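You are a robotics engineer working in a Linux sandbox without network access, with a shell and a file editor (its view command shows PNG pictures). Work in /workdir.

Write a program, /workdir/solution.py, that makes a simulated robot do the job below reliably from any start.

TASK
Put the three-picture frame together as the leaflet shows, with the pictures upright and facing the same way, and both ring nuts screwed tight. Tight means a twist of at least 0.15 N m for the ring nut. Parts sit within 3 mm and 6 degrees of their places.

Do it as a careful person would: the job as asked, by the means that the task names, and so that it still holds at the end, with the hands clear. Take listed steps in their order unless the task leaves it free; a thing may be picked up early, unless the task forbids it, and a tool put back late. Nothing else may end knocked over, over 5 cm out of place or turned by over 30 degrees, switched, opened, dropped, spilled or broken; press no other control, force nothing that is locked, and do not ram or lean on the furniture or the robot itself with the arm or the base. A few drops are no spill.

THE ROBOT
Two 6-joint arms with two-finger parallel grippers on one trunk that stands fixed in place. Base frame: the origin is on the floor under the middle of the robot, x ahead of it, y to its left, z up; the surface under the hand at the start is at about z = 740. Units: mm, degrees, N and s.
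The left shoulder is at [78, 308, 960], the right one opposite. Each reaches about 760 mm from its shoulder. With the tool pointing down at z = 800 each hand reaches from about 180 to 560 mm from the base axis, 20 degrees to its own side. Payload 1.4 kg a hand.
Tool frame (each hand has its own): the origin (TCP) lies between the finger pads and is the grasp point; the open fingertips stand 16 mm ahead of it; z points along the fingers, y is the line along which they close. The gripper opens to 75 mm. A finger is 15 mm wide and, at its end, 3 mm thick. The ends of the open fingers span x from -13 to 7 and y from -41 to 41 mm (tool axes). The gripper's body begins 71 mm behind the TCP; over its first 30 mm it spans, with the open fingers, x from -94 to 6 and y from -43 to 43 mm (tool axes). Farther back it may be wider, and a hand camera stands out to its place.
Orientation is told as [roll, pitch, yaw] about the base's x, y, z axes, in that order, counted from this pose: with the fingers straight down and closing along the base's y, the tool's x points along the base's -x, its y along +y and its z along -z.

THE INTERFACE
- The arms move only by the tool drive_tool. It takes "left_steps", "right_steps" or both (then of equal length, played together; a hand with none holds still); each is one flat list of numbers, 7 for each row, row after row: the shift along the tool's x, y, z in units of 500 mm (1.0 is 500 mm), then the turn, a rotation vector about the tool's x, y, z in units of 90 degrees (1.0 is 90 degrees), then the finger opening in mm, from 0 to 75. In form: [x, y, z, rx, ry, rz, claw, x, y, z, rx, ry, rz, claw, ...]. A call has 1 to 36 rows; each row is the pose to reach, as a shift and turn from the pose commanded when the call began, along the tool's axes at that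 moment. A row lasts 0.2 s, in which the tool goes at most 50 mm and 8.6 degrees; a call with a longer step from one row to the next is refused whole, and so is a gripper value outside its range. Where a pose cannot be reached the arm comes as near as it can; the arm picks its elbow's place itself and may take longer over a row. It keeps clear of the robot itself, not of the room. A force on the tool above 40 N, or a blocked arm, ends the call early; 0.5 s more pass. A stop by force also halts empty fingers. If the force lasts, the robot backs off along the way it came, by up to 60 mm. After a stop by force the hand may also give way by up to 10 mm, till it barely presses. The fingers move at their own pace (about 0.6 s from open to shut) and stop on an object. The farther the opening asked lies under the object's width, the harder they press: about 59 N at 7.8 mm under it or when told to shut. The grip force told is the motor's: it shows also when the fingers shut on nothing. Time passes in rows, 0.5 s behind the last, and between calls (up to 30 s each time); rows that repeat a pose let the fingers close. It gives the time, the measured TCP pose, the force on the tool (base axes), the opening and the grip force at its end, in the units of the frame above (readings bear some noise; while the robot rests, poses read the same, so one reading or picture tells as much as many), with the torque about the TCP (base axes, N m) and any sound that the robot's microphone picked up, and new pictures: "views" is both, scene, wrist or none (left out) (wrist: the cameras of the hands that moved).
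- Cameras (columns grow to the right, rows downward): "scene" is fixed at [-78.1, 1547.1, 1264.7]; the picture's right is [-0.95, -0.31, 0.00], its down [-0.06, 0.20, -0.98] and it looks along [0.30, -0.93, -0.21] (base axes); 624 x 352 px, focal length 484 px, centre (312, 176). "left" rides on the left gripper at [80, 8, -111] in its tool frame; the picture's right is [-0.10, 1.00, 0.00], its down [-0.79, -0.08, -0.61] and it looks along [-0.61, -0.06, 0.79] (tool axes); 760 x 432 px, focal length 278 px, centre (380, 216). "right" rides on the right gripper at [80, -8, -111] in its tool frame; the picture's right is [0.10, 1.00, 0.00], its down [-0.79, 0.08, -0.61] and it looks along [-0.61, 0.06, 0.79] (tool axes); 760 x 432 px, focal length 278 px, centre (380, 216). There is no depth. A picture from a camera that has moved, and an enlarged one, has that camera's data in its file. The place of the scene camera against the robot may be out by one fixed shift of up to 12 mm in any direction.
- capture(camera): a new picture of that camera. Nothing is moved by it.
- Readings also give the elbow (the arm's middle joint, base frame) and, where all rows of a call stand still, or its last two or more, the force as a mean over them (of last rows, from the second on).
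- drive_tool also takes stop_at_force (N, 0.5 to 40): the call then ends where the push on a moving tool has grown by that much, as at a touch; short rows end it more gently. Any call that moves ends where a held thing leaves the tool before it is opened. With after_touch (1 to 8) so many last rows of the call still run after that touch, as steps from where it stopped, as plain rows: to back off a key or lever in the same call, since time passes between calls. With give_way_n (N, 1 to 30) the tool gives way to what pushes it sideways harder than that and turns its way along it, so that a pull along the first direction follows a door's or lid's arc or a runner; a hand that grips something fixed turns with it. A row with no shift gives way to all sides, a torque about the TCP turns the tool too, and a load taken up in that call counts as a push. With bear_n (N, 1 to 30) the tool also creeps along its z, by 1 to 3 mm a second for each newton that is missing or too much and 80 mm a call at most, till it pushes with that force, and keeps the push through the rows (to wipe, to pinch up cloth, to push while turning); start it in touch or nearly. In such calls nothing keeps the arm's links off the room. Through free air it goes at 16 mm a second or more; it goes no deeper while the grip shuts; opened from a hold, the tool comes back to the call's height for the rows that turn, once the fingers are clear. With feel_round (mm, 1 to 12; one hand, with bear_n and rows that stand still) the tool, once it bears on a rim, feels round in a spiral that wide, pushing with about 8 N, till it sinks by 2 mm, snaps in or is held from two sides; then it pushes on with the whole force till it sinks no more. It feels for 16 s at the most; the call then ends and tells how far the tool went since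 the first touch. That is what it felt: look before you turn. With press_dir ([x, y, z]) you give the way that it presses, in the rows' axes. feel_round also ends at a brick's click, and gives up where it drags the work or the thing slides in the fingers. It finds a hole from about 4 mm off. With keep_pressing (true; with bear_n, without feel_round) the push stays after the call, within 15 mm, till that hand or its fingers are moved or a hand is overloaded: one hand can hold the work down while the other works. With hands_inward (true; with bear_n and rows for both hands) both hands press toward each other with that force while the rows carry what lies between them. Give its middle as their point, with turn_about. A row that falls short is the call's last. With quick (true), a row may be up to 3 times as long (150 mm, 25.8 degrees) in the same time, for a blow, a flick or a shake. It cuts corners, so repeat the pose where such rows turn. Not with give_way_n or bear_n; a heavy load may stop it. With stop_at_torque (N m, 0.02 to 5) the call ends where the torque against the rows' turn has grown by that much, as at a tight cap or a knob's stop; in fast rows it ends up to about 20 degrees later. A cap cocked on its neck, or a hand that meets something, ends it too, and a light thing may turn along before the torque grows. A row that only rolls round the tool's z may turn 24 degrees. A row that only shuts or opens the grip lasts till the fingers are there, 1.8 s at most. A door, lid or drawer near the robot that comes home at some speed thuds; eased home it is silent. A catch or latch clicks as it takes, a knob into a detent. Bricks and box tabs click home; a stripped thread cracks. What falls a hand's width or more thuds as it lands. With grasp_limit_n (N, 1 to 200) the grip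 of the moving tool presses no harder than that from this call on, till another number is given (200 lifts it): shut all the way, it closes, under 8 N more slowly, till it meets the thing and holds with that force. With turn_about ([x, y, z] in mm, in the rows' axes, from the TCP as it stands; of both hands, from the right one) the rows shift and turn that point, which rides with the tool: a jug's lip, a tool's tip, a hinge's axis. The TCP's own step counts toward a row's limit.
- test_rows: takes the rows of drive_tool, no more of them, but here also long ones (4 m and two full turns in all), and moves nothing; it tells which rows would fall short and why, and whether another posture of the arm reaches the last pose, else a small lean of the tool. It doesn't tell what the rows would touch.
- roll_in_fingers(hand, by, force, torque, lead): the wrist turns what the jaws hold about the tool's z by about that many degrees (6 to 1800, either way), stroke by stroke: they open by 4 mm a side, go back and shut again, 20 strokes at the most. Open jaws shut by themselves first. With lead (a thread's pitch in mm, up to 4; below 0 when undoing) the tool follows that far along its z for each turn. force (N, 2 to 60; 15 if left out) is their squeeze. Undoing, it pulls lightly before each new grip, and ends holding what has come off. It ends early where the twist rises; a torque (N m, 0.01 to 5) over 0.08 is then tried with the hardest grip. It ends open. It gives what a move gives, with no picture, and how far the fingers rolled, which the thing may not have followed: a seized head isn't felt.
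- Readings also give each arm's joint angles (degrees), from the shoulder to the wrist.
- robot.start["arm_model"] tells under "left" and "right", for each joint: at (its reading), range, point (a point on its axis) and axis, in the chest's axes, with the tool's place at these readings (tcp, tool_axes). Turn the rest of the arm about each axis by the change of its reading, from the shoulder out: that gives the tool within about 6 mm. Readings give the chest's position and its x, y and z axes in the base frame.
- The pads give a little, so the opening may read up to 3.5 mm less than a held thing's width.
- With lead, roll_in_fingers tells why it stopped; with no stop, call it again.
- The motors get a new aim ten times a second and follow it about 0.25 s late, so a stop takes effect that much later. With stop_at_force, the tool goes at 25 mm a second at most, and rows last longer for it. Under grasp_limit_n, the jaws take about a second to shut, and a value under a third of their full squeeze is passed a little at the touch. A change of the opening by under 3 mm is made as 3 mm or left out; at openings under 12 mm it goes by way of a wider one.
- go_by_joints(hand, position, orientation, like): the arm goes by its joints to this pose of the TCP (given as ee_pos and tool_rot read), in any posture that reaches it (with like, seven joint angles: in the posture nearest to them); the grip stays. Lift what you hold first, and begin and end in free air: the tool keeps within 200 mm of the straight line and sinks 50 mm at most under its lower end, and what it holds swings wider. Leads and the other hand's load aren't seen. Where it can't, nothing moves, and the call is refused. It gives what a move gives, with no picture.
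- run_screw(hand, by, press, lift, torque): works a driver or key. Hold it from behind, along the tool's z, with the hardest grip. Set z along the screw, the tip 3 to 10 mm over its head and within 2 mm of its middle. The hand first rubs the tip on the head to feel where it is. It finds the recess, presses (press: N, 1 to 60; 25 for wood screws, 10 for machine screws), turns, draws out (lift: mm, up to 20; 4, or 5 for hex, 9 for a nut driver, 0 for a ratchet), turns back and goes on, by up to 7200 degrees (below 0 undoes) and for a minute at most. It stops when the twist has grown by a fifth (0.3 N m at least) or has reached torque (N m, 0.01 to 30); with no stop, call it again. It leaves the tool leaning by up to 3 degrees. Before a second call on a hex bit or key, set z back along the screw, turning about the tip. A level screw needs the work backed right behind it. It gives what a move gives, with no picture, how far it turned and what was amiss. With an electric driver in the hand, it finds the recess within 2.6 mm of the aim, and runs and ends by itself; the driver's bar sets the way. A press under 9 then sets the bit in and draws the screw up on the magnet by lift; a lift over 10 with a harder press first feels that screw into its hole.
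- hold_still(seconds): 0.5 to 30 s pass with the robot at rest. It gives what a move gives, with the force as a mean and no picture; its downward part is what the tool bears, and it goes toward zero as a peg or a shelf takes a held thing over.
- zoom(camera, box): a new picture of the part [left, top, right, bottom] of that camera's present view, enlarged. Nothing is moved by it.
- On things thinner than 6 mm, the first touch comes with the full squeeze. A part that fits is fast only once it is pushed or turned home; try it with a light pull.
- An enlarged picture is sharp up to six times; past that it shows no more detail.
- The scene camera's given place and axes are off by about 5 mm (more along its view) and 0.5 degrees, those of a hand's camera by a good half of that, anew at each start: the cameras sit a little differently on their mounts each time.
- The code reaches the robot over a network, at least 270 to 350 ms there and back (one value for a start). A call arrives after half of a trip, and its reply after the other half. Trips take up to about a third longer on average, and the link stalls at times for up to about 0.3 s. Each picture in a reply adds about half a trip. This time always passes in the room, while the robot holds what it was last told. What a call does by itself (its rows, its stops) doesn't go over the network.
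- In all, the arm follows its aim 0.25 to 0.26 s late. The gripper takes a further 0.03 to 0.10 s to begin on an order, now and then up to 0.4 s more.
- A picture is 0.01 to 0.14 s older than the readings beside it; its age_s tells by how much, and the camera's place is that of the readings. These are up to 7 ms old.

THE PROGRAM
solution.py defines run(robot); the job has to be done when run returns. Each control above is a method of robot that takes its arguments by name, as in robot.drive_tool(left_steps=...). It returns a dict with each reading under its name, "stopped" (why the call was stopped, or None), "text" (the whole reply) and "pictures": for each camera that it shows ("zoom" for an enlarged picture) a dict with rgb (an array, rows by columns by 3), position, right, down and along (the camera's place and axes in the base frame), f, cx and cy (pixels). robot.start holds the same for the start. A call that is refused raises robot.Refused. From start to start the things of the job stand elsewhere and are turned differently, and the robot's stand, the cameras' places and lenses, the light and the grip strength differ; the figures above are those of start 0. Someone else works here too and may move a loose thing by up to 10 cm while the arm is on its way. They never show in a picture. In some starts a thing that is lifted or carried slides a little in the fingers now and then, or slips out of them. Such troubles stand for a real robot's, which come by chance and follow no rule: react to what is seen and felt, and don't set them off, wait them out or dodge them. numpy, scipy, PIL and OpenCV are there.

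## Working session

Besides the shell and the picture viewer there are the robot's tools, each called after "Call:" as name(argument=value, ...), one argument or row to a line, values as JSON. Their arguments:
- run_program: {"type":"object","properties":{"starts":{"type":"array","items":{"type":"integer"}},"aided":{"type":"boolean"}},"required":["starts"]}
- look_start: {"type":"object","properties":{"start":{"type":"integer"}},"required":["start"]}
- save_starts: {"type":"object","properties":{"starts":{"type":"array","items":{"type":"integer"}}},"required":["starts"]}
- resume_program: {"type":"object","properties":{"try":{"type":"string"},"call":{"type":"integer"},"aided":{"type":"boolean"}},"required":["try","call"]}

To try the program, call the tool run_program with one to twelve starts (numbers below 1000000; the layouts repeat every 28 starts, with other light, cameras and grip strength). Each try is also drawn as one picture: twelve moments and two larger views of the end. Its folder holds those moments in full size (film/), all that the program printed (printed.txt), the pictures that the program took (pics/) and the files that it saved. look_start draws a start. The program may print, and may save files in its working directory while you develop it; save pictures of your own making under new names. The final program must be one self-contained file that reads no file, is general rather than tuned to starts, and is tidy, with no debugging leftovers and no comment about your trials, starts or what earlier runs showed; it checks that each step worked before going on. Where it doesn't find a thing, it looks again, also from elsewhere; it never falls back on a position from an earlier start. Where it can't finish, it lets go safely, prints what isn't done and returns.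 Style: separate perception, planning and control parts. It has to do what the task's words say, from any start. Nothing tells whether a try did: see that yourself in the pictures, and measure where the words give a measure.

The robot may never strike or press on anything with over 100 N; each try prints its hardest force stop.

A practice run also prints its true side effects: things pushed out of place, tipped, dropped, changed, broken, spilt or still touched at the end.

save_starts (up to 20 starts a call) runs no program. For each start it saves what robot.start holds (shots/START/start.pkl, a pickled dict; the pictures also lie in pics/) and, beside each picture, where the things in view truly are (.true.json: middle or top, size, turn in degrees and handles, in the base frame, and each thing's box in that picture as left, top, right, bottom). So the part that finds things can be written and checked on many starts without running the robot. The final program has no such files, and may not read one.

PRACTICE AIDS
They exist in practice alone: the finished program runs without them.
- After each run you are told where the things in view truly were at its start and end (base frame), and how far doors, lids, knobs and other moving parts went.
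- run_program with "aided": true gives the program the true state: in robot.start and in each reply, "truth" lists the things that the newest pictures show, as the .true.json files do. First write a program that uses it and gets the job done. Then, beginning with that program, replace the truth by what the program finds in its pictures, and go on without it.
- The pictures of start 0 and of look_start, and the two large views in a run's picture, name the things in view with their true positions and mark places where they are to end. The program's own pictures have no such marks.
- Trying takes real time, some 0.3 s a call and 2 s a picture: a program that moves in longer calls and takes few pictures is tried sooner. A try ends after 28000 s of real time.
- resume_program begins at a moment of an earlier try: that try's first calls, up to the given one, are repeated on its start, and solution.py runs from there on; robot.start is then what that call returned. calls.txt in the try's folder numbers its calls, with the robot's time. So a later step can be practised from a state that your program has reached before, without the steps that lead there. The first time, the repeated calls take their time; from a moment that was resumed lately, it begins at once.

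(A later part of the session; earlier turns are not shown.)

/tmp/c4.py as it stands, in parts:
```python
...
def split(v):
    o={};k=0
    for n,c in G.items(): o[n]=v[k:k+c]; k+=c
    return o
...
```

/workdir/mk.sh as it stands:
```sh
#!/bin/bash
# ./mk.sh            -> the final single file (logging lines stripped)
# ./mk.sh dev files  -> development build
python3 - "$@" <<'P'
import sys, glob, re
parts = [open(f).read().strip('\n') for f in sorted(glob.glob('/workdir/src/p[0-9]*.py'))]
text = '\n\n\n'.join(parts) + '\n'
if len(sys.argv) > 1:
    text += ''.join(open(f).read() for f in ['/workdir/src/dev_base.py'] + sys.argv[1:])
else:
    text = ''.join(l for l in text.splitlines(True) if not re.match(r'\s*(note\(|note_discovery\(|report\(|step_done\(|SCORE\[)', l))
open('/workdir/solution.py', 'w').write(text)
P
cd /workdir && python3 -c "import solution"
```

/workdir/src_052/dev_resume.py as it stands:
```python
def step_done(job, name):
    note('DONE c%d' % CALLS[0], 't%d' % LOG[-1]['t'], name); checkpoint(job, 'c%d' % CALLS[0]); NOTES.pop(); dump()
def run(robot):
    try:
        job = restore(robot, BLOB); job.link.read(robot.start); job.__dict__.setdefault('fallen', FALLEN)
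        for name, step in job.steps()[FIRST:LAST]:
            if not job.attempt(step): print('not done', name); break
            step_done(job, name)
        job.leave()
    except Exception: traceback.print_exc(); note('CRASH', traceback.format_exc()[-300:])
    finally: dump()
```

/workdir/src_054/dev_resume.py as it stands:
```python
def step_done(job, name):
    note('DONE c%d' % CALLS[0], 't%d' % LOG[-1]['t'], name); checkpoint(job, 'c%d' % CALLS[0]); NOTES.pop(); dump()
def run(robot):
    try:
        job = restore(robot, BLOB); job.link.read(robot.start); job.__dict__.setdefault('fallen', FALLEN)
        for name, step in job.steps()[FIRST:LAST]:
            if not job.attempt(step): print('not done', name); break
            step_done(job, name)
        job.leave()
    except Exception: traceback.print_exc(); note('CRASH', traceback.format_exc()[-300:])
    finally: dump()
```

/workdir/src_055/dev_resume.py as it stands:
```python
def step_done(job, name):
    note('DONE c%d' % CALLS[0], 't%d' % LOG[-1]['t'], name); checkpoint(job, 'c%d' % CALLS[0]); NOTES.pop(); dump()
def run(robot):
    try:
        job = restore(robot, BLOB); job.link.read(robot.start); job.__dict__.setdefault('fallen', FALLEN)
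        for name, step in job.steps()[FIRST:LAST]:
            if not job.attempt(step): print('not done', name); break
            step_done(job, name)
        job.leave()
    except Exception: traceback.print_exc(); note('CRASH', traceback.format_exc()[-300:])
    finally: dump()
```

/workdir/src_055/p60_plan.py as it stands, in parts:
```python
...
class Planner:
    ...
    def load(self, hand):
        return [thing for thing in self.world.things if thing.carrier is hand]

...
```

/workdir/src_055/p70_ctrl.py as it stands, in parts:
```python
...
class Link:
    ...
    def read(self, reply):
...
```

```bash
cd /workdir && cat src/p40_spot.py src/p50_map.py
```

```text
# ======================================================================================================================
# Perception: spotting things anywhere on the table by their colours
# ======================================================================================================================

@dataclass
class Clue:
    """How a kind of thing is spotted. Points and poses are given from the ground under the thing's middle."""
    kind: Kind
    colour: str             # shows at the points `inner`
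    inner: np.ndarray
    against: str            # does not show at the points `outer`
    outer: np.ndarray
    rests: list             # the poses that the thing may have
    least: float            # the score that a place needs
    support: float = 0.65   # the share of the outline that then has to be found there
    pieces: int = 15        # and the number of its pieces that have to show
    view: float = 0.85      # the share of the points that has to be in view
    step: float = 3         # places are tried on a grid of this size, at these yaws, from `nearest` mm ahead on
    yaws: range = range(1)
    nearest: float = 220
    level: float = TABLE + 4
    give: float = 2.5       # how far the level, the tilt and the yaw may be off
    sway: float = 0.4
    spin: float = 3.0
    base: Kind = None       # the rail that the thing lies on, if it is not on the table


def rail_points(height):
    along = np.linspace(-144, 144, 19)
    return ("walnut", lattice((-10, 10), along, height),
            "walnut", np.r_[lattice((-34, 34), along[::3], height), lattice((-8, 0, 8), (-170, -160, 160, 170), height)])


def tray_rim(out):
    return np.r_[lattice((-165 - out, 165 + out), np.linspace(-90, 90, 6), 8), lattice(np.linspace(-140, 140, 8), (-105 - out, 105 + out), 8)]


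CLUES = {clue.kind: clue for clue in (
    Clue(FOOT, *rail_points(RAIL_TOP - TABLE), [shift(z=RAIL_TOP - TABLE)], 0.7, view=0.7, step=7, yaws=range(-24, 25, 3),
         level=TABLE, give=0.3, sway=0.1),
    Clue(LEAFLET, "pale", np.r_[lattice(-90, np.linspace(-195, 195, 9), 10), lattice(-71, np.linspace(-195, 195, 9), 50)],
         "pale", np.r_[lattice(-110, np.linspace(-195, 195, 9), 0), lattice(-90, (-250, -230, 230, 250), (10, 30))],
         [np.eye(4)], 0.6, pieces=13, view=0.6, step=10, yaws=range(-24, 25, 4), nearest=600, level=TABLE, give=1.0, sway=1.0),
    Clue(HEAD, *rail_points(14), [shift(y=y) for y in range(-60, 61, 20)], 0.7, support=0.8, step=7, yaws=range(0, 180, 4)),
    Clue(POST, "teal", lattice((-5, 5), (-5, 5), np.linspace(20, 82, 5)), "teal", lattice(0, 0, (-12, -6, 108, 116)),
         [turn(2, yaw) for yaw in range(0, 180, 45)], 0.75, spin=15),
    Clue(CARD, "art", lattice(0, np.linspace(-16, 16, 5), np.linspace(26, 46, 4)),
         "tinged", np.r_[lattice(0, (-32, 32), (22, 50, 66)), lattice(0, (-15, 0, 15), 66)],
         [turn(2, yaw) for yaw in (-25, 0, 25)], 0.2, view=0.99, spin=10),
    Clue(TRAY, "pale", tray_rim(-12), "pale", tray_rim(15), [np.eye(4)], 0.65, view=0.7, step=10, yaws=range(-90, 90, 5),
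         level=TABLE, give=0.5, sway=0.2),
    Clue(NUT, "brass", lattice((-8, -3, 3, 8), (-8, -3, 3, 8), 9), "brass", ring_of(circle(30, 10), 9),
         [turn(2, yaw) @ shift(x=-14) @ LYING for yaw in range(0, 360, 40)] + [turn(2, yaw) for yaw in range(0, 180, 45)],
         0.25, pieces=32, view=0.75, sway=7, spin=15))}
# For parts that have fallen: a post on its side with its top away from the robot, and a nut on the head rail.
FALLEN = [Clue(POST, "teal", lattice(np.linspace(-36, 36, 7), (-4, 4), 12),
               "teal", np.r_[lattice((-30, 0, 30), (-26, 26), 9), lattice((-60, 60), (-5, 5), 9)],
               LYING_POSTS, 0.7, yaws=range(-90, 90, 10), sway=3, spin=8),
          replace(CLUES[NUT], base=HEAD)]
ART_HUES = {"flower": 3.0, "elephant": 42.0, "fish": -123.0}


def chroma(rgb):
    """How red (against green) and how yellow (against blue) colours are, whatever their brightness."""
    return -np.diff(np.log(rgb + 8), axis=-1)


class Overview:
    """A whole picture, with its colours told against the table's own."""
    RANGE = 580

    def __init__(self, shot, camera):
        self.shot, tones = shot, np.dstack([chroma(shot.smooth), np.log(shot.smooth.mean(2) + 8)])
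        pixels = shot.project(apply(inv(camera), lattice(np.arange(280, 640, 10), np.arange(-520, 521, 10), TABLE)))
        samples = shot.lookup(tones, pixels[shot.inside(pixels)])
        wood = np.median(samples[np.argsort(samples[:, :2].sum(1))][int(0.6 * len(samples)):int(0.85 * len(samples))], 0)
        red, yellow, light = np.moveaxis(tones - wood, -1, 0)
        around = cv2.medianBlur(np.clip(128 + 100 * yellow, 0, 255).astype(np.uint8), 41) / 100 - 1.28
        self.colours = {"walnut": np.maximum((red - 0.04) / 0.1, np.minimum((-light - 0.12) / 0.15, (red + 0.14) / 0.06)),
                        "pale": (-red - 0.04) / 0.06, "teal": (-red - 0.3) / 0.15,
                        "art": np.maximum(red - 0.12, -yellow - 0.42) / 0.15, "tinged": np.minimum((red + 0.08) / 0.15, 0.6),
                        "brass": (yellow - around - 0.04) / 0.35}

    def open_view(self, blockers):
        """Which pixels show none of the blockers."""
        columns, rows = (np.arange(1.5, size, 4) for size in self.shot.size)
        shut = hidden(2000 * self.shot.rays(lattice(rows, columns)[:, ::-1]), blockers).reshape(len(rows), -1)
        return cv2.resize(np.uint8(~shut), self.shot.rgb.shape[1::-1], interpolation=cv2.INTER_NEAREST)

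    def guess(self, clue, camera, blockers, taken, base=None):
        """The likeliest place for a thing, on the table or on a rail, away from the places `taken`; None if there is none."""
        shot, spots = self.shot, lattice(np.arange(clue.nearest, 900, clue.step), np.arange(-650, 650, clue.step), clue.level)
        if base:
            spots = apply(base.pose, lattice(range(-15, 16, 3), range(-150, 151, 3), base.kind.bounds[0, 1, 2]))
        spots = spots[np.linalg.norm(spots - camera[:3, 3], axis=1) < self.RANGE + np.ptp(clue.inner[:, 1]) / 2]
        for place in taken:
            spots = spots[np.linalg.norm((spots - place[:3, 3])[:, :2], axis=1) > 12 + 0.5 * np.ptp(clue.inner[:, :2], axis=0).max()]
        free = self.open_view(blockers)
        colours = [np.float32(np.clip(self.colours[name], 0, 1) * free) for name in (clue.colour, clue.against)]
        best, least = None, clue.least
        for yaw in clue.yaws:
            sums = []
            for points, colour in zip((clue.inner, clue.outer), colours):
                pixels = shot.project(apply(inv(camera), spots)[:, None] + apply(turn(2, yaw), points) @ camera[:3, :3])
                inside = shot.inside(pixels)
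                sums.append([(shot.lookup(image, pixels) * inside).mean(1) for image in (colour, free)])
            (inner, seen), (outer, seen_around) = sums
            scores = (inner / np.maximum(seen, 0.1) - outer / np.maximum(seen_around, 0.3)) * np.sqrt(seen) * (seen + seen_around > 2 * clue.view)
            if len(scores) and scores.max() > least:
                best, least = pose(spots[scores.argmax()]) @ turn(2, yaw), scores.max()
        SCORE[0] = least
        return best


def art_hue(shot, seen):
    """The hue, in degrees, of what is painted on a picture that stands at the pose `seen` in the camera."""
    tones = chroma(shot.lookup(shot.smooth, shot.project(apply(seen, lattice(-2.5, np.arange(-31, 32), np.arange(20, 67))))))
    tones -= np.median(tones[np.argsort(np.linalg.norm(tones, axis=1))[:len(tones) // 3]], 0)
    painted = tones[np.argsort(-np.linalg.norm(tones, axis=1))[:len(tones) // 5]]
    return np.degrees(np.arctan2(*np.median(painted, 0)[::-1]))


# ======================================================================================================================
# Perception: one Kalman filter over the errors of both arms and the poses of all things
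# ======================================================================================================================

class Hand:
    """Where a tool truly is: its arm's readings, put right by what has been learned of that arm.

    The errors are a nudge of each joint's seat, the joints' sag under the arm's weight, their backlash, a nudge of
    the tool that holds only near the present posture, and a nudge of the camera on its mount.
    """
    SEATS, SAG, BACKLASH, DRIFT, MOUNT = slice(0, 36), slice(36, 42), slice(42, 48), slice(48, 54), slice(54, 60)
    USUAL_TORQUES = np.array([0, 9, 5.5, 0.4, 0, 0])
    DRIFT_DOUBT = spread([0.8] * 3, [0.2] * 3)
    DOUBT = block_diag(spread(9, 3, 4, 0.6, 0.6, 0.8), spread(0.5, 0.4, 0.5, 0.3, 1.0, 0.2), spread(0.5, 0.4, 1.0, 0.2, 0.8, 0.25),
                       spread(0.5, 0.4, 2.4, 0.1, 2.0, 0.1), spread(1.3, 0.4, 0.5, 1.4, 0.25, 0.1), spread(1.3, 1.8, 4.0, 0.25, 0.1, 1.7),
                       spread(0.01, 0.04, 0.4, 0.4, 0.5, 0.01), spread(0.04, 0.03, 0.03, 0.02, 0.04, 0.03),
                       DRIFT_DOUBT, spread([2.6] * 3, [0.25] * 3))

    def __init__(self, side):
        self.side, self.block = side, None
        self.errors = np.zeros(len(self.DOUBT))
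        self.errors[self.BACKLASH] = 0.13, 0.03, 0.0, 0.0, 0.06, 0.03
        self.reading, self.play, self.opening = None, np.zeros(6), WIDEST

    @property
    def joints(self):
        return self.reading + self.errors[self.BACKLASH] * self.play

    def links(self, q):
        sag = self.errors[self.SAG] * (weight_torques(self.side, q) - self.USUAL_TORQUES)
        return links(self.side, q + sag, pose(JOINT_PLACES) @ nudge(self.errors[self.SEATS].reshape(6, 6)))

    def tool_at(self, q):
        return self.links(q)[..., 6, :, :] @ nudge(self.errors[self.DRIFT])

    def joints_for(self, T, loosely=False):
        """The joint angles that truly put the tool at T; NaN where it cannot be reached, unless `loosely`."""
        q = joints_for(self.side, T, loosely=True)
        for last in (False, False, True):
            q = joints_for(self.side, tool_at(self.side, q) @ inv(self.tool_at(q)) @ T, loosely or not last)
        return q

    @property
    def pose(self):
        return self.tool_at(self.joints)

    @property
    def mount(self):
        return camera_mount(self.side) @ nudge(self.errors[self.MOUNT])

    @property
    def camera(self):
        return self.pose @ self.mount

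    def jacobian(self, size):
        poses, J = self.links(self.joints), joint_jacobian(self.side, self.joints)
        seats = [adjoint(inv(poses[6]) @ joint @ inv(rotation)) for joint, rotation in zip(poses, joint_turns(self.side, self.joints))]
        load = weight_torques(self.side, self.joints) - self.USUAL_TORQUES
        H = np.zeros((6, size))
        H[:, self.block] = np.hstack(seats + [J * load, J * self.play, np.eye(6), np.zeros((6, 6))])
        return H

    def camera_jacobian(self, size):
        H = adjoint(inv(self.mount)) @ self.jacobian(size)
        H[:, self.block][:, self.MOUNT] = np.eye(6)
        return H

    def correct(self, step):
        self.errors += step


class Thing:
    """A thing of some kind, at a place on its carrier: a hand, another thing, or None for the table."""

    def __init__(self, kind, place, carrier=None):
        self.kind, self.place, self.carrier, self.block = kind, place, carrier, None

    @property
    def pose(self):
        return self.place if self.carrier is None else self.carrier.pose @ self.place

    def jacobian(self, size):
        H = np.zeros((6, size)) if self.carrier is None else adjoint(inv(self.place)) @ self.carrier.jacobian(size)
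        H[:, self.block] = np.eye(6)
        return H

    def correct(self, step):
        self.place = self.place @ nudge(step)


class Map:
    """The two hands, the things, and the joint covariance of all that is unknown about them."""

    def __init__(self):
        self.P, self.things = np.zeros((0, 0)), []
        self.hands = {side: Hand(side) for side in SENSE}
        for hand in self.hands.values():
            self._enter(hand, Hand.DOUBT)

    def _enter(self, body, doubt):
        body.block = slice(len(self.P), len(self.P) + len(doubt))
        self.P = block_diag(self.P, doubt)

    def add(self, kind, place, doubt, carrier=None):
        thing = Thing(kind, place, carrier)
        self._enter(thing, doubt)
        self.things.append(thing)
        return thing

    def remove(self, thing):
        """Takes a thing off the map, with all that rides on it."""
        for rider in [rider for rider in self.things if rider.carrier is thing]:
            self.remove(rider)
        self.things.remove(thing)
        self.P = np.delete(np.delete(self.P, thing.block, 0), thing.block, 1)
        for other in self.things:
            if other.block.start > thing.block.start:
                other.block = slice(other.block.start - 6, other.block.stop - 6)

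    def put(self, thing, place, doubt, carrier=None):
        """Forgets what was known of a thing's place and starts from this one."""
        thing.place, thing.carrier = place, carrier
        self.P[thing.block], self.P[:, thing.block] = 0, 0
        self.P[thing.block, thing.block] = doubt

    def hand_over(self, thing, carrier):
        """Lets a thing ride on another carrier from now on, where it is."""
        place, H = (thing.pose, thing.jacobian(len(self.P))) if carrier is None else self.relative(thing, carrier)[:2]
        self.P[thing.block] = H @ self.P
        self.P[:, thing.block] = self.P @ H.T
        thing.place, thing.carrier = place, carrier

    def loosen(self, thing, doubt):
        self.P[thing.block, thing.block] += doubt

    def moved(self, hand, degrees):
        """The error that was local to a hand's posture fades as the arm leaves that posture."""
        keep = np.exp(-degrees / 30)
        drift = slice(hand.block.start + Hand.DRIFT.start, hand.block.start + Hand.DRIFT.stop)
        hand.errors[Hand.DRIFT] *= keep
        self.P[drift] *= keep
        self.P[:, drift] *= keep
        self.P[drift, drift] += (1 - keep ** 2) * Hand.DRIFT_DOUBT

    def jolted(self, hand):
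        """A hand that bears on something lies a little elsewhere than its joints tell."""
        self.P[hand.block, hand.block][Hand.DRIFT, Hand.DRIFT] += Hand.DRIFT_DOUBT

    def distrust(self, hand):
        """Leaves room to unlearn what false fits may have taught about an arm."""
        self.P[hand.block, hand.block][Hand.SEATS, Hand.SEATS] += 0.03 * Hand.DOUBT[Hand.SEATS, Hand.SEATS]

    def _correct(self, step):
        for body in [*self.hands.values(), *self.things]:
            body.correct(step[body.block])

    def _update(self, H, gain, pull):
        """A Kalman step in information form: `pull` is the measurement times its information `gain`.
        Returns the matrix that turned the pull into the correction."""
        lever = self.P @ H.T @ np.linalg.inv(np.eye(len(H)) + gain @ H @ self.P @ H.T)
        self.P = self.P - lever @ gain @ H @ self.P
        self.P = (self.P + self.P.T) / 2
        self._correct(lever @ pull)
        return lever

    def relative(self, body, base):
        """A body's pose on another body, the rows that tie its nudge to the state, and its covariance."""
        place = inv(base.pose) @ body.pose
        H = body.jacobian(len(self.P)) - adjoint(inv(place)) @ base.jacobian(len(self.P))
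        return place, H, H @ self.P @ H.T

    def expect(self, body, hand):
        """The same for a body's pose in a hand's camera."""
        seen = inv(hand.camera) @ body.pose
        H = body.jacobian(len(self.P)) - adjoint(inv(seen)) @ hand.camera_jacobian(len(self.P))
        return seen, H, H @ self.P @ H.T + 1e-6 * np.eye(6)

    def saw(self, body, hand, fit, error):
        """Takes in a fit that was made with the present expectation as its prior, and whose shape has this error.

        From afar the size of a thing tells little of its distance. Like pictures err alike, so a fit counts for
        little where the map knows better already. A second step makes up for the curvature of a large correction.
        """
        seen, H, doubt = self.expect(body, hand)
        ray = inv(seen)[:3, 3]
        if np.linalg.norm(ray) > 280:
            error = error + np.pad(np.outer(unit(ray), unit(ray)), (0, 3)) * (2.5 * (np.linalg.norm(ray) - 280) / body.kind.size) ** 2
        temper = np.linalg.inv(10 * np.eye(6) + fit.information @ error)
        news = np.linalg.matrix_power(temper @ fit.information @ doubt, 2)
        temper = (np.eye(6) - np.linalg.inv(np.eye(6) + news)) @ temper
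        gain, pull = temper @ fit.information, temper @ (fit.information + np.linalg.inv(doubt)) @ offset(seen, fit.seen)
        lever = self._update(H, gain, pull)
        self._correct(lever @ gain @ offset(inv(hand.camera) @ body.pose, seen @ nudge(H @ lever @ pull)))

    def glimpsed(self, thing, hand, place, mm, degrees):
        """Takes in that a thing shows in the direction, and with the yaw, that it would have at this place."""
        seen, H, _ = self.expect(thing, hand)
        ray, up = unit(inv(seen)[:3, 3]), thing.pose[2, :3]
        gain = block_diag((np.eye(3) - np.outer(ray, ray)) / mm ** 2, np.outer(up, up) / degrees ** 2)
        self._update(H, gain, gain @ offset(thing.pose, place))

    def memory(self):
        return self.P.copy(), [hand.errors.copy() for hand in self.hands.values()], [thing.place for thing in self.things]

    def recall(self, memory):
        """Takes back all that was learned since the memory was made."""
        self.P = memory[0].copy()
        for hand, errors in zip(self.hands.values(), memory[1]):
            hand.errors = errors.copy()
        for thing, place in zip(self.things, memory[2]):
            thing.place = place

    def rests(self, thing, point, height, sigma, base=None):
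        """Takes in that a point of a thing is at this height, over the floor or over another thing's origin."""
        place, H = (thing.pose, thing.jacobian(len(self.P))) if base is None else self.relative(thing, base)[:2]
        row = np.r_[place[2, :3], np.radians(np.cross(point, place[2, :3]))][None] @ H
        self._update(row, np.eye(1) / sigma ** 2, np.array([height - apply(place, point)[2]]) / sigma ** 2)

    def blockers(self, hand, but=None):
        """What may hide something from a hand's camera."""
        back = inv(hand.camera)
        found = [(back @ other.pose, gripper_boxes(other.opening), 0.7 if other is hand else 4.0)
                 for other in self.hands.values() if other is not but]
        return found + [(back @ thing.pose, thing.kind.screen, 0.5) for thing in self.things if thing is not but]
```

```bash
cd /workdir && ./blob.sh runs/055_start156/c574.pkl; echo 'FIRST, LAST = 11, 14' >> src/dev_blob.py; ./mk.sh src/dev_truth.py src/dev_blob.py src/dev_resume.py; cat dev/slips.py; grep -l 'held thing left' runs/0[45]*/notes.txt | wc -l; for f in $(grep -l 'held thing left\|slipped out' runs/0[345]*/notes.txt); do echo -n "$f: "; grep -B400 -m1 'held thing left\|slipped out' $f | grep '^take' | tail -1 | cut -c1-120; done
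```

```text
import sys,re,glob,pickle,numpy as np,collections
C=collections.Counter()
for d in sorted(sum([glob.glob('runs/%s_*'%a) for a in sys.argv[1:]],[])):
    try: T=open(d+'/notes.txt').read().split('\n'); L=pickle.load(open(d+'/log.pkl','rb'))
    except Exception as e: continue
    cur=None
    for l in T:
        m=re.match(r'move (ring nut|post|picture|head rail) (\S+) (\w+) lean (\d+) (\S+) .* (True|False)',l)
        if m: mv=(m.group(1),float(m.group(5))>20 if m.group(1)=='ring nut' else '',m.group(6)); ml=l
        if l.startswith('take') and 'width' in l: cur=mv; C[cur,'n']+=1; tl=l
        if l.startswith(('put down','SETTLED','DONE')): cur=None
        if l.startswith('STOP') and 'left the tool' in l and cur:
            C[cur,'slip']+=1; c=int(l.split()[1]); s=tl.split()[-10 if 0 else 0]
            side='left' if ' left miss' in tl else 'right'
            print(d[5:],ml[5:45],tl[tl.index('miss'):],l[5:32],[(e['call'],e['w'],round(e['g']),round(e['t'])) for e in L if c-6<=e['call']<=c+1 and e['side']==side]); cur=None
for k in sorted(C,key=str): print(k,C[k])
18
runs/030_start2/notes.txt: take ring nut left miss [0.16 0.24 0.61 0.06 -0.24 0.36] width 22.80
runs/033_start0/notes.txt: take ring nut right miss [-0.44 -0.79 -1.43 0.15 0.19 -0.30] width 22.50
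runs/033_start11/notes.txt: runs/033_start13/notes.txt: take ring nut left miss [-0.42 -1.15 0.02 0.15 0.10 -0.07] width 22.60
runs/033_start2/notes.txt: take ring nut left miss [0.19 -0.64 0.65 0.04 -0.31 0.00] width 22.80
runs/033_start4/notes.txt: take ring nut right miss [-0.96 -0.19 -1.08 -0.09 0.21 -0.50] width 22.80
runs/035_start8/notes.txt: take ring nut left miss [-2.02 0.12 -0.52 0.32 -0.39 0.17] width 14.30
runs/035_start9/notes.txt: take ring nut left miss [-1.46 0.61 -0.28 -0.06 -0.24 -0.10] width 22.80
runs/039_start33/notes.txt: take ring nut left miss [-0.31 0.25 0.43 0.10 -0.13 0.04] width 23.00
runs/039_start35/notes.txt: take ring nut right miss [-1.82 -0.39 -2.00 -0.02 -0.08 -0.16] width 22.90
runs/040_start33/notes.txt: take ring nut left miss [-0.96 -0.67 -0.07 0.04 0.21 0.08] width 23.00
runs/041_start33/notes.txt: take ring nut left miss [1.00 -0.96 0.06 0.17 0.11 0.07] width 15.70
runs/046_start85/notes.txt: take ring nut left miss [-0.08 2.78 -2.60 -0.49 -0.08 0.01] width 11.10
runs/046_start88/notes.txt: take ring nut right miss [-0.49 -1.31 -1.11 0.07 -0.12 -0.04] width 22.80
runs/046_start96/notes.txt: take ring nut left miss [-2.20 -2.15 -1.92 0.33 -0.07 0.07] width 22.80
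runs/047_start84/notes.txt: take ring nut left miss [-0.89 -0.69 0.68 0.22 -0.37 0.21] width 22.80
runs/047_start89/notes.txt: take ring nut right miss [-0.82 0.26 -0.04 0.04 0.14 0.23] width 22.90
runs/048_start112/notes.txt: take ring nut right miss [-0.78 0.33 -0.39 -0.07 0.07 -0.30] width 22.90
runs/048_start93/notes.txt: take head rail right miss [1.26 0.02 -0.97 -0.15 0.11 -0.43] width 33.60
runs/050_start122/notes.txt: take ring nut left miss [-0.79 -0.64 0.52 0.24 -0.02 -0.24] width 22.80
runs/050_start123/notes.txt: take ring nut right miss [-0.07 -0.80 -0.70 -0.25 -0.17 0.06] width 14.60
runs/052_start128/notes.txt: take ring nut right miss [0.82 -1.48 -2.12 0.22 0.05 0.08] width 3.30
runs/054_start140/notes.txt: take ring nut left miss [1.48 0.34 0.51 0.28 -0.02 0.06] width 14.50
runs/054_start144/notes.txt: take ring nut right miss [-0.16 -0.91 -0.68 0.32 -0.12 -0.08] width 22.80
runs/054_start145/notes.txt: take ring nut left miss [-0.63 -0.29 0.64 -0.24 0.31 0.36] width 22.30
runs/054_start148/notes.txt: take ring nut right miss [-1.27 -0.54 -1.06 -0.16 0.59 -0.59] width 22.40
runs/054_start151/notes.txt: take ring nut right miss [-1.02 0.06 -0.53 -0.15 0.55 -0.36] width 22.20
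runs/055_start156/notes.txt: take ring nut right miss [-0.85 -0.32 0.01 0.20 -0.29 -0.04] width 22.20
```

Call:
resume_program(
  try="055_start156",
  call=574,
  aided=true,
)

```text
start 156: the program ran to its end; ended at 1736 s after 270 calls; force stops 0; side effects: none; picture: runs/056_start156/film.png
truly, at the start (base frame, mm): grooved post middle [343.0, 262.0, 788.0], turned -99.0 degrees; grooved post middle [330.0, 173.0, 788.0], turned -99.0 degrees; grooved post middle [412.0, 252.0, 788.0], turned -99.0 degrees; grooved post middle [399.0, 163.0, 788.0], turned -99.0 degrees; small flower picture middle [445.0, -507.0, 780.0], turned -85.0 degrees; small elephant picture middle [346.0, -516.0, 780.0], turned -85.0 degrees; small fish picture middle [545.0, -498.0, 780.0], turned -85.0 degrees; head rail middle [437.0, -410.0, 753.0], turned 5.0 degrees; ring nut middle [636.0, 195.0, 746.0], turned 2.0 degrees; ring nut middle [519.0, 127.0, 751.0], turned -53.0 degrees; foot rail middle [465.0, -130.0, 815.0], turned -90.0 degrees; frame holder middle [465.0, -130.0, 753.0], turned -90.0 degrees; small picture tray middle [442.0, -471.0, 749.0], turned -85.0 degrees; frame post tray middle [434.0, 198.0, 748.0], turned -99.0 degrees
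truly, at the end (base frame, mm): grooved post middle [465.0, -8.0, 810.0], turned -90.0 degrees; grooved post middle [465.0, -170.0, 810.0], turned -90.0 degrees; grooved post middle [465.0, -89.0, 810.0], turned -90.0 degrees; grooved post middle [465.0, -251.0, 810.0], turned -90.0 degrees; small flower picture middle [465.0, -48.0, 812.0], turned -90.0 degrees; small elephant picture middle [465.0, -129.0, 812.0], turned -90.0 degrees; small fish picture middle [465.0, -210.0, 812.0], turned -90.0 degrees; head rail middle [465.0, -130.0, 856.0], turned 90.0 degrees; ring nut middle [466.0, 11.0, 882.0], turned 13.0 degrees; ring nut middle [464.0, -271.0, 882.0], turned 46.0 degrees; small picture tray middle [442.0, -471.0, 749.0], turned -85.0 degrees; frame post tray middle [434.0, 198.0, 748.0], turned -99.0 degrees; foot rail middle [465.0, -130.0, 815.0], turned -90.0 degrees; frame holder middle [465.0, -130.0, 753.0], turned -90.0 degrees
```

```bash
cd /workdir && W=150 ./nt 056_start156 | grep 'TROUBLE\|CRASH\|STOP\|KEY\|ROUTE\|DONE\|^move\|^take'; python3 dev/slips.py 046 047 048 050 052 054 055 | cut -c1-260
```

```text
move ring nut 1.47 left lean 140 17.88 [357.49 -205.85 751.19] False
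take ring nut left miss [-0.38 -0.70 0.72 0.31 -0.11 -0.22] width 14.40
move ring nut 0.32 right lean 73 24.00 [465.59 3.63 867.91] True
take ring nut right miss [-0.95 0.57 -0.01 -0.02 -0.34 0.18] width 22.20
DONE c621 t1237 putting on the left ring nut
DONE c754 t1591 tightening the left ring nut
DONE c843 t1732 tightening the right ring nut
046_start85 ring nut 1.69 left lean 90 16.00 [375.33 miss [-0.08 2.78 -2.60 -0.49 -0.08 0.01] width 11.10 623 stopped in row 1 (left  [(617, 26.0, 0, 1204), (619, 26.0, 0, 1207), (621, 26.0, 0, 1209), (622, 11.1, 55, 1210)]
047_start89 ring nut 0.32 right lean 73 24.00 [465.4 miss [-0.82 0.26 -0.04 0.04 0.14 0.23] width 22.90 565 stopped in row 7 (right [(559, 41.0, 0, 1127), (561, 41.0, 0, 1129), (562, 22.9, 50, 1131), (563, 22.9, 51, 1133)]
048_start93 head rail 0.20 right lean 15 34.00 [417. miss [1.26 0.02 -0.97 -0.15 0.11 -0.43] width 33.60 363 stopped in row 4 (right [(357, 56.0, 0, 650), (359, 56.0, 0, 652), (361, 56.0, 0, 654), (362, 33.6, 51, 656)]
048_start93 head rail 0.48 right lean 10 34.00 [417. miss [1.60 1.17 -0.21 -0.08 0.42 0.10] width 33.60 397 stopped in row 5 (right [(391, 56.0, 0, 716), (393, 56.0, 0, 718), (394, 33.6, 51, 720), (395, 33.6, 50, 722)]
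050_start122 ring nut 0.30 left lean 73 24.00 [471.96 miss [-0.79 -0.64 0.52 0.24 -0.02 -0.24] width 22.80 495 stopped in row 8 (left  [(489, 42.2, 0, 868), (491, 42.2, 0, 870), (492, 22.8, 59, 872), (493, 22.8, 59, 873)]
050_start123 ring nut 1.03 left lean 90 16.00 [387.99 miss [-0.88 1.25 -0.29 -0.05 -0.44 -0.00] width 14.30 743 stopped in row 4 (left  [(737, 25.8, 0, 1315), (739, 25.8, 0, 1317), (741, 25.8, 0, 1320), (742, 14.3, 53, 1321)]
054_start140 ring nut 1.26 left lean 75 16.00 [464.79 miss [1.48 0.34 0.51 0.28 -0.02 0.06] width 14.50 446 stopped in row 5 (left  [(440, 26.0, 0, 824), (442, 26.0, 0, 827), (443, 14.5, 59, 828), (444, 14.5, 59, 830)]
054_start144 ring nut 0.37 right lean 73 24.00 [512.0 miss [-0.16 -0.91 -0.68 0.32 -0.12 -0.08] width 22.80 527 stopped in row 22 (righ [(521, 42.4, 0, 870), (523, 42.4, 0, 872), (524, 22.8, 60, 873), (525, 22.8, 60, 875)]
054_start145 ring nut 0.29 left lean 73 24.00 [467.85 miss [-0.63 -0.29 0.64 -0.24 0.31 0.36] width 22.30 767 stopped in row 18 (left [(762, 42.3, 0, 1155), (763, 22.3, 51, 1157), (764, 22.3, 51, 1158), (766, 22.0, 51, 1167)]
054_start145 ring nut 0.35 left lean 73 24.00 [469.65 miss [-0.93 1.49 0.08 -0.24 0.12 0.00] width 22.90 834 stopped in row 4 (left  [(828, 42.6, 0, 1288), (830, 42.6, 0, 1290), (832, 42.6, 0, 1292), (833, 22.9, 51, 1294)]
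054_start151 ring nut 0.27 right lean 73 24.00 [504.9 miss [-1.02 0.06 -0.53 -0.15 0.55 -0.36] width 22.20 656 stopped in row 29 (righ [(650, 42.1, 0, 1166), (652, 42.1, 0, 1168), (653, 22.2, 53, 1170), (654, 22.2, 53, 1171)]
055_start156 ring nut 0.29 right lean 73 24.00 [465.5 miss [-0.85 -0.32 0.01 0.20 -0.29 -0.04] width 22.20 608 stopped in row 3 (right [(602, 22.2, 55, 1206), (604, 21.8, 54, 1214)]
(('head rail', '', 'False'), 'n') 4
(('head rail', '', 'True'), 'n') 78
(('head rail', '', 'True'), 'slip') 2
(('picture', '', 'True'), 'n') 204
(('post', '', 'False'), 'n') 182
(('post', '', 'True'), 'n') 272
(('ring nut', False, 'False'), 'n') 195
(('ring nut', False, 'False'), 'slip') 3
(('ring nut', False, 'True'), 'n') 6
(('ring nut', True, 'False'), 'n') 7
(('ring nut', True, 'True'), 'n') 132
(('ring nut', True, 'True'), 'slip') 7
```

```bash
cd /workdir && cat > dev/ringw.py <<'E'
import sys,re,glob,pickle,numpy as np
rows=[]
for d in sorted(sum([glob.glob('runs/%s_*'%a) for a in sys.argv[1:]],[])):
    try: L=pickle.load(open(d+'/log.pkl','rb')); T=open(d+'/notes.txt').read()
    except Exception as e: continue
    stops={int(m) for m in re.findall(r'STOP (\d+) .*left the tool',T)}
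    for side in ('left','right'):
        S=[e for e in L if e['side']==side]
        k=1
        while k<len(S):
            if 20.8<S[k]['w']<24 and S[k]['g']>30 and S[k-1]['w']>30 and S[k]['call']>380:
                j=k
                while j+1<len(S) and S[j+1]['g']>30 and S[j+1]['w']>5: j+=1
                slip=any(S[j]['call']<s<=S[j]['call']+5 for s in stops)
                rows.append((S[k]['w'],d[5:],side[0],slip,round(S[k]['g']),[(round(e['t']-S[k]['t']),e['w']) for e in S[k:j+1]]))
                k=j
            k+=1
for r in sorted(rows,key=lambda r:r[0]):
    w=r[5]; ch=[w[0]]+[b for a,b in zip(w,w[1:]) if abs(a[1]-b[1])>0.05]
    print(r[1],r[2],'SLIP' if r[3] else '    ',r[4],ch[:7],'end',w[-1])
E
python3 dev/ringw.py 050 052 054 055 | cut -c1-170
```

```text
052_start128 r      54 [(0, 21.3), (1, 21.0)] end (1, 21.0)
050_start120 r      55 [(0, 21.4), (5, 21.2), (8, 21.0), (9, 15.4), (11, 15.2)] end (23, 15.2)
052_start131 r      54 [(0, 21.4), (15, 21.1), (16, 20.8), (17, 15.2)] end (24, 15.2)
052_start147 l      53 [(0, 21.9), (4, 21.6)] end (16, 21.6)
052_start147 r      54 [(0, 21.9)] end (23, 21.9)
055_start175 l      31 [(0, 21.9)] end (0, 21.9)
052_start130 l      59 [(0, 22.0)] end (17, 22.0)
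052_start141 l      55 [(0, 22.0)] end (8, 22.0)
052_start141 l      55 [(0, 22.0)] end (19, 22.0)
052_start143 r      54 [(0, 22.0)] end (23, 22.0)
052_start143 r      54 [(0, 22.0)] end (22, 22.0)
052_start143 r      54 [(0, 22.0)] end (23, 22.0)
052_start143 r      54 [(0, 22.0)] end (10, 22.0)
050_start125 l      60 [(0, 22.1), (21, 21.9)] end (26, 21.9)
055_start158 l      59 [(0, 22.1), (38, 21.8)] end (38, 21.8)
050_start125 l      60 [(0, 22.2)] end (10, 22.2)
052_start128 r      54 [(0, 22.2)] end (9, 22.2)
052_start147 r      53 [(0, 22.2)] end (24, 22.2)
052_start147 r      53 [(0, 22.2), (18, 21.9), (20, 15.3)] end (24, 15.3)
052_start155 l      55 [(0, 22.2), (25, 21.8)] end (25, 21.8)
054_start151 r SLIP 53 [(0, 22.2)] end (2, 22.2)
054_start153 l      60 [(0, 22.2), (9, 21.7)] end (12, 21.7)
055_start156 r SLIP 54 [(0, 22.2), (10, 21.8)] end (10, 21.8)
055_start175 l      31 [(0, 22.2)] end (6, 22.2)
055_start175 r      31 [(0, 22.2)] end (9, 22.2)
052_start130 l      59 [(0, 22.3)] end (23, 22.3)
052_start130 l      59 [(0, 22.3)] end (26, 22.3)
052_start141 l      55 [(0, 22.3), (25, 22.0)] end (35, 22.0)
052_start149 l      51 [(0, 22.3)] end (31, 22.3)
054_start145 l SLIP 51 [(0, 22.3), (10, 22.0)] end (10, 22.0)
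050_start118 l      51 [(0, 22.4), (9, 22.0)] end (20, 22.0)
050_start123 l      53 [(0, 22.4)] end (11, 22.4)
052_start152 r      55 [(0, 22.4)] end (25, 22.4)
052_start152 r      55 [(0, 22.4)] end (38, 22.4)
054_start148 l      55 [(0, 22.4)] end (32, 22.4)
054_start148 r      55 [(0, 22.4)] end (32, 22.4)
054_start153 l      60 [(0, 22.4), (28, 22.3)] end (28, 22.3)
054_start154 l      50 [(0, 22.4)] end (74, 22.4)
054_start154 l      50 [(0, 22.4)] end (24, 22.4)
055_start157 l      58 [(0, 22.4)] end (32, 22.4)
055_start169 r      55 [(0, 22.4), (28, 22.2)] end (28, 22.2)
055_start174 l      51 [(0, 22.4)] end (30, 22.4)
052_start128 r SLIP 54 [(0, 22.5), (2, 22.2), (4, 21.3), (5, 19.5), (6, 14.7), (11, 15.0), (14, 14.7)] end (15, 14.1)
052_start147 l      53 [(0, 22.5)] end (11, 22.5)
052_start147 l      31 [(0, 22.5)] end (6, 22.5)
052_start147 l      31 [(0, 22.5)] end (6, 22.5)
052_start147 l      52 [(0, 22.5), (1, 22.2), (10, 15.9), (12, 15.6)] end (15, 15.6)
054_start151 l      53 [(0, 22.5)] end (10, 22.5)
055_start175 l      53 [(0, 22.5)] end (10, 22.5)
055_start175 l      31 [(0, 22.5)] end (6, 22.5)
055_start180 r      55 [(0, 22.5)] end (28, 22.5)
052_start131 l      54 [(0, 22.6)] end (39, 22.6)
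052_start131 l      54 [(0, 22.6)] end (26, 22.6)
052_start155 l      55 [(0, 22.6)] end (47, 22.6)
054_start150 l      59 [(0, 22.6), (46, 22.7)] end (46, 22.7)
055_start156 r      54 [(0, 22.6)] end (24, 22.6)
050_start114 l      60 [(0, 22.7)] end (30, 22.7)
050_start121 r      51 [(0, 22.7)] end (24, 22.7)
052_start141 r      55 [(0, 22.7)] end (28, 22.7)
052_start143 l      54 [(0, 22.7)] end (25, 22.7)
052_start149 l      51 [(0, 22.7), (8, 22.5), (28, 22.3)] end (31, 22.3)
054_start150 l      59 [(0, 22.7)] end (46, 22.7)
055_start157 l      59 [(0, 22.7)] end (48, 22.7)
055_start158 l      59 [(0, 22.7)] end (31, 22.7)
050_start116 r      60 [(0, 22.8)] end (36, 22.8)
050_start116 r      60 [(0, 22.8)] end (24, 22.8)
050_start118 l      51 [(0, 22.8)] end (30, 22.8)
050_start118 l      51 [(0, 22.8)] end (38, 22.8)
050_start118 r      51 [(0, 22.8), (10, 22.4)] end (17, 22.4)
050_start120 r      55 [(0, 22.8)] end (44, 22.8)
050_start120 r      55 [(0, 22.8)] end (19, 22.8)
050_start122 l SLIP 59 [(0, 22.8)] end (2, 22.8)
050_start122 l      59 [(0, 22.8)] end (42, 22.8)
050_start122 l      59 [(0, 22.8)] end (33, 22.8)
050_start123 l      53 [(0, 22.8)] end (36, 22.8)
050_start125 r      60 [(0, 22.8)] end (42, 22.8)
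050_start127 l      55 [(0, 22.8)] end (47, 22.8)
052_start128 l      54 [(0, 22.8)] end (30, 22.8)
052_start129 l      58 [(0, 22.8)] end (24, 22.8)
052_start129 l      58 [(0, 22.8)] end (30, 22.8)
052_start147 r      53 [(0, 22.8)] end (46, 22.8)
054_start140 l      59 [(0, 22.8)] end (32, 22.8)
054_start140 r      59 [(0, 22.8)] end (59, 22.8)
054_start142 l      59 [(0, 22.8), (24, 22.5)] end (24, 22.5)
054_start142 r      59 [(0, 22.8)] end (31, 22.8)
054_start144 r SLIP 60 [(0, 22.8)] end (2, 22.8)
054_start144 r      60 [(0, 22.8)] end (50, 22.8)
054_start144 r      60 [(0, 22.8)] end (25, 22.8)
054_start151 l      53 [(0, 22.8)] end (30, 22.8)
054_start153 r      60 [(0, 22.8)] end (20, 22.8)
055_start159 l      54 [(0, 22.8)] end (28, 22.8)
055_start159 l      54 [(0, 22.8)] end (25, 22.8)
055_start171 l      54 [(0, 22.8), (27, 22.9)] end (27, 22.9)
055_start171 l      54 [(0, 22.8)] end (49, 22.8)
055_start174 l      51 [(0, 22.8)] end (47, 22.8)
055_start175 r      31 [(0, 22.8)] end (9, 22.8)
055_start175 r      53 [(0, 22.8)] end (50, 22.8)
055_start177 l      51 [(0, 22.8)] end (42, 22.8)
050_start114 r      59 [(0, 22.9)] end (55, 22.9)
054_start145 l SLIP 51 [(0, 22.9)] end (0, 22.9)
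054_start145 l      51 [(0, 22.9)] end (42, 22.9)
054_start145 r      51 [(0, 22.9)] end (32, 22.9)
054_start146 l      50 [(0, 22.9)] end (48, 22.9)
054_start146 l      51 [(0, 22.9)] end (24, 22.9)
050_start121 l      51 [(0, 23.0)] end (22, 23.0)
050_start126 l      50 [(0, 23.0)] end (20, 23.0)
050_start126 r      50 [(0, 23.0)] end (58, 23.0)
052_start143 l      54 [(0, 23.0), (23, 22.7)] end (23, 22.7)
055_start177 l      51 [(0, 23.0)] end (36, 23.0)
055_start175 r      31 [(0, 23.1)] end (9, 23.1)
```

```bash
cd /workdir && grep -h TROUBLE runs/0{46,47,48,50,52,54,55}_*/notes.txt | sed 's/TROUBLE c[0-9]* //; s/row [0-9]*/row N/; s/[0-9.]* N\b/X N/' | cut -c1-110 | sort | uniq -c | sort -rn; grep -l 'not seen on its rod' runs/*/notes.txt; ./mk.sh; python3 - <<'E'
L=open('/workdir/solution.py').read().split('\n')
print(len(L), sum(len(l)>120 for l in L))
E
python3 -c "import pyflakes" ; python3 -c "import black"; python3 -c "import pycodestyle"
```

```text
     13 the ring nut is not seen on its rod
      9 the left arm has no clear way
      9 the head rail is not seen where it should be
      8 the ring nut is not in the fingers
      8 the left arm cannot reach
      7 no picture is to be seen
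      6 the right arm was stopped: stopped in rowX N (right hand): the held thing left the tool; the commanded pose is
      5 the ring nut is not seen where it should be
      5 the left arm was stopped: stopped in rowX N (left hand): the held thing left the tool; the commanded pose is n
      5 the head rail does not go down onto the posts
      4 the picture does not go into the grooves
      2 the right arm has no clear way
      2 the head rail is not where it was
      2 the head rail is not in the fingers
      2 the head rail does not go onto the rods
      2 no way was found to take the head rail
      1 the ring nut is not where it was
      1 the ring nut has slipped out of the fingers
      1 the ring nut cannot be brought over its place
      1 the post does not go into its socket
      1 the fingers do not get around the head rail
      1 no way was found to take the ring nut
runs/033_start0/notes.txt
runs/052_start128/notes.txt
2404 92Traceback (most recent call last):
  File "<string>", line 1, in <module>
    import pyflakes
ModuleNotFoundError: No module named 'pyflakes'
Traceback (most recent call last):
  File "<string>", line 1, in <module>
    import black
ModuleNotFoundError: No module named 'black'
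Traceback (most recent call last):
  File "<string>", line 1, in <module>
    import pycodestyle
ModuleNotFoundError: No module named 'pycodestyle'
```

```bash
cd /workdir && for f in runs/0{46,47,48,50,52,54,55}_*/notes.txt; do n=$(grep -c TROUBLE $f); [ $n -gt 0 ] && echo "$(dirname $f | cut -c6-) $(tail -1 $(dirname $f)/printed.txt | cut -c1-14) :: $(grep TROUBLE $f | sed 's/TROUBLE c[0-9]* //; s/stopped in row.*left the tool.*/SLIP/' | cut -c1-50 | uniq -c | tr -s ' ' | tr '\n' ';')"; done
```

```text
046_start103 The frame is p ::  1 the right arm has no clear way;
046_start85 The frame is p ::  1 the ring nut is not in the fingers; 1 the left arm was stopped: SLIP;
046_start87 The frame is p ::  1 the ring nut is not seen where it should be;
046_start98 The frame is p ::  1 the head rail is not in the fingers;
047_start100 The frame is p ::  3 the ring nut is not in the fingers;
047_start101 The frame is p ::  1 the post does not go into its socket; 1 the fingers do not get around the head rail;
047_start86 Not done: pict ::  2 the picture does not go into the grooves; 7 no picture is to be seen;
047_start89 The frame is p ::  1 the right arm was stopped: SLIP;
047_start93 Not done: the  ::  2 the head rail does not go onto the rods; 5 the head rail does not go down onto the posts;
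048_start119 The frame is p ::  1 the head rail is not in the fingers;
048_start124 The frame is p ::  4 the ring nut is not in the fingers;
048_start93 The frame is p ::  2 the right arm was stopped: SLIP; 1 the ring nut cannot be brought over its place;
050_start121 The frame is p ::  1 no way was found to take the ring nut;
050_start122 The frame is p ::  1 the left arm was stopped: SLIP;
050_start123 The frame is p ::  1 the left arm was stopped: SLIP;
050_start127 Not done: putt ::  2 the ring nut is not seen where it should be; 1 the left arm cannot reach; 1 the ring nut is not seen where it should be; 1 the left arm cannot reach; 1 the ring nut is not seen where it should be; 4 the left arm cannot reach;
052_start128 Not done: tigh ::  1 the head rail is not where it was; 1 no way was found to take the head rail; 13 the ring nut is not seen on its rod;
052_start131 The frame is p ::  1 the picture does not go into the grooves;
052_start143 The frame is p ::  1 the ring nut is not where it was;
052_start147 The frame is p ::  1 no way was found to take the head rail;
052_start155 The frame is p ::  1 the right arm has no clear way;
054_start140 The frame is p ::  1 the left arm was stopped: SLIP;
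054_start144 The frame is p ::  1 the head rail is not where it was; 1 the right arm was stopped: SLIP;
054_start145 The frame is p ::  1 the picture does not go into the grooves; 1 the ring nut has slipped out of the fingers; 1 the left arm was stopped: SLIP;
054_start146 The frame is p ::  9 the head rail is not seen where it should be;
054_start151 The frame is p ::  1 the right arm was stopped: SLIP;
055_start156 Not done: putt ::  1 the right arm was stopped: SLIP; 9 the left arm has no clear way;
055_start180 The frame is p ::  2 the left arm cannot reach;
```

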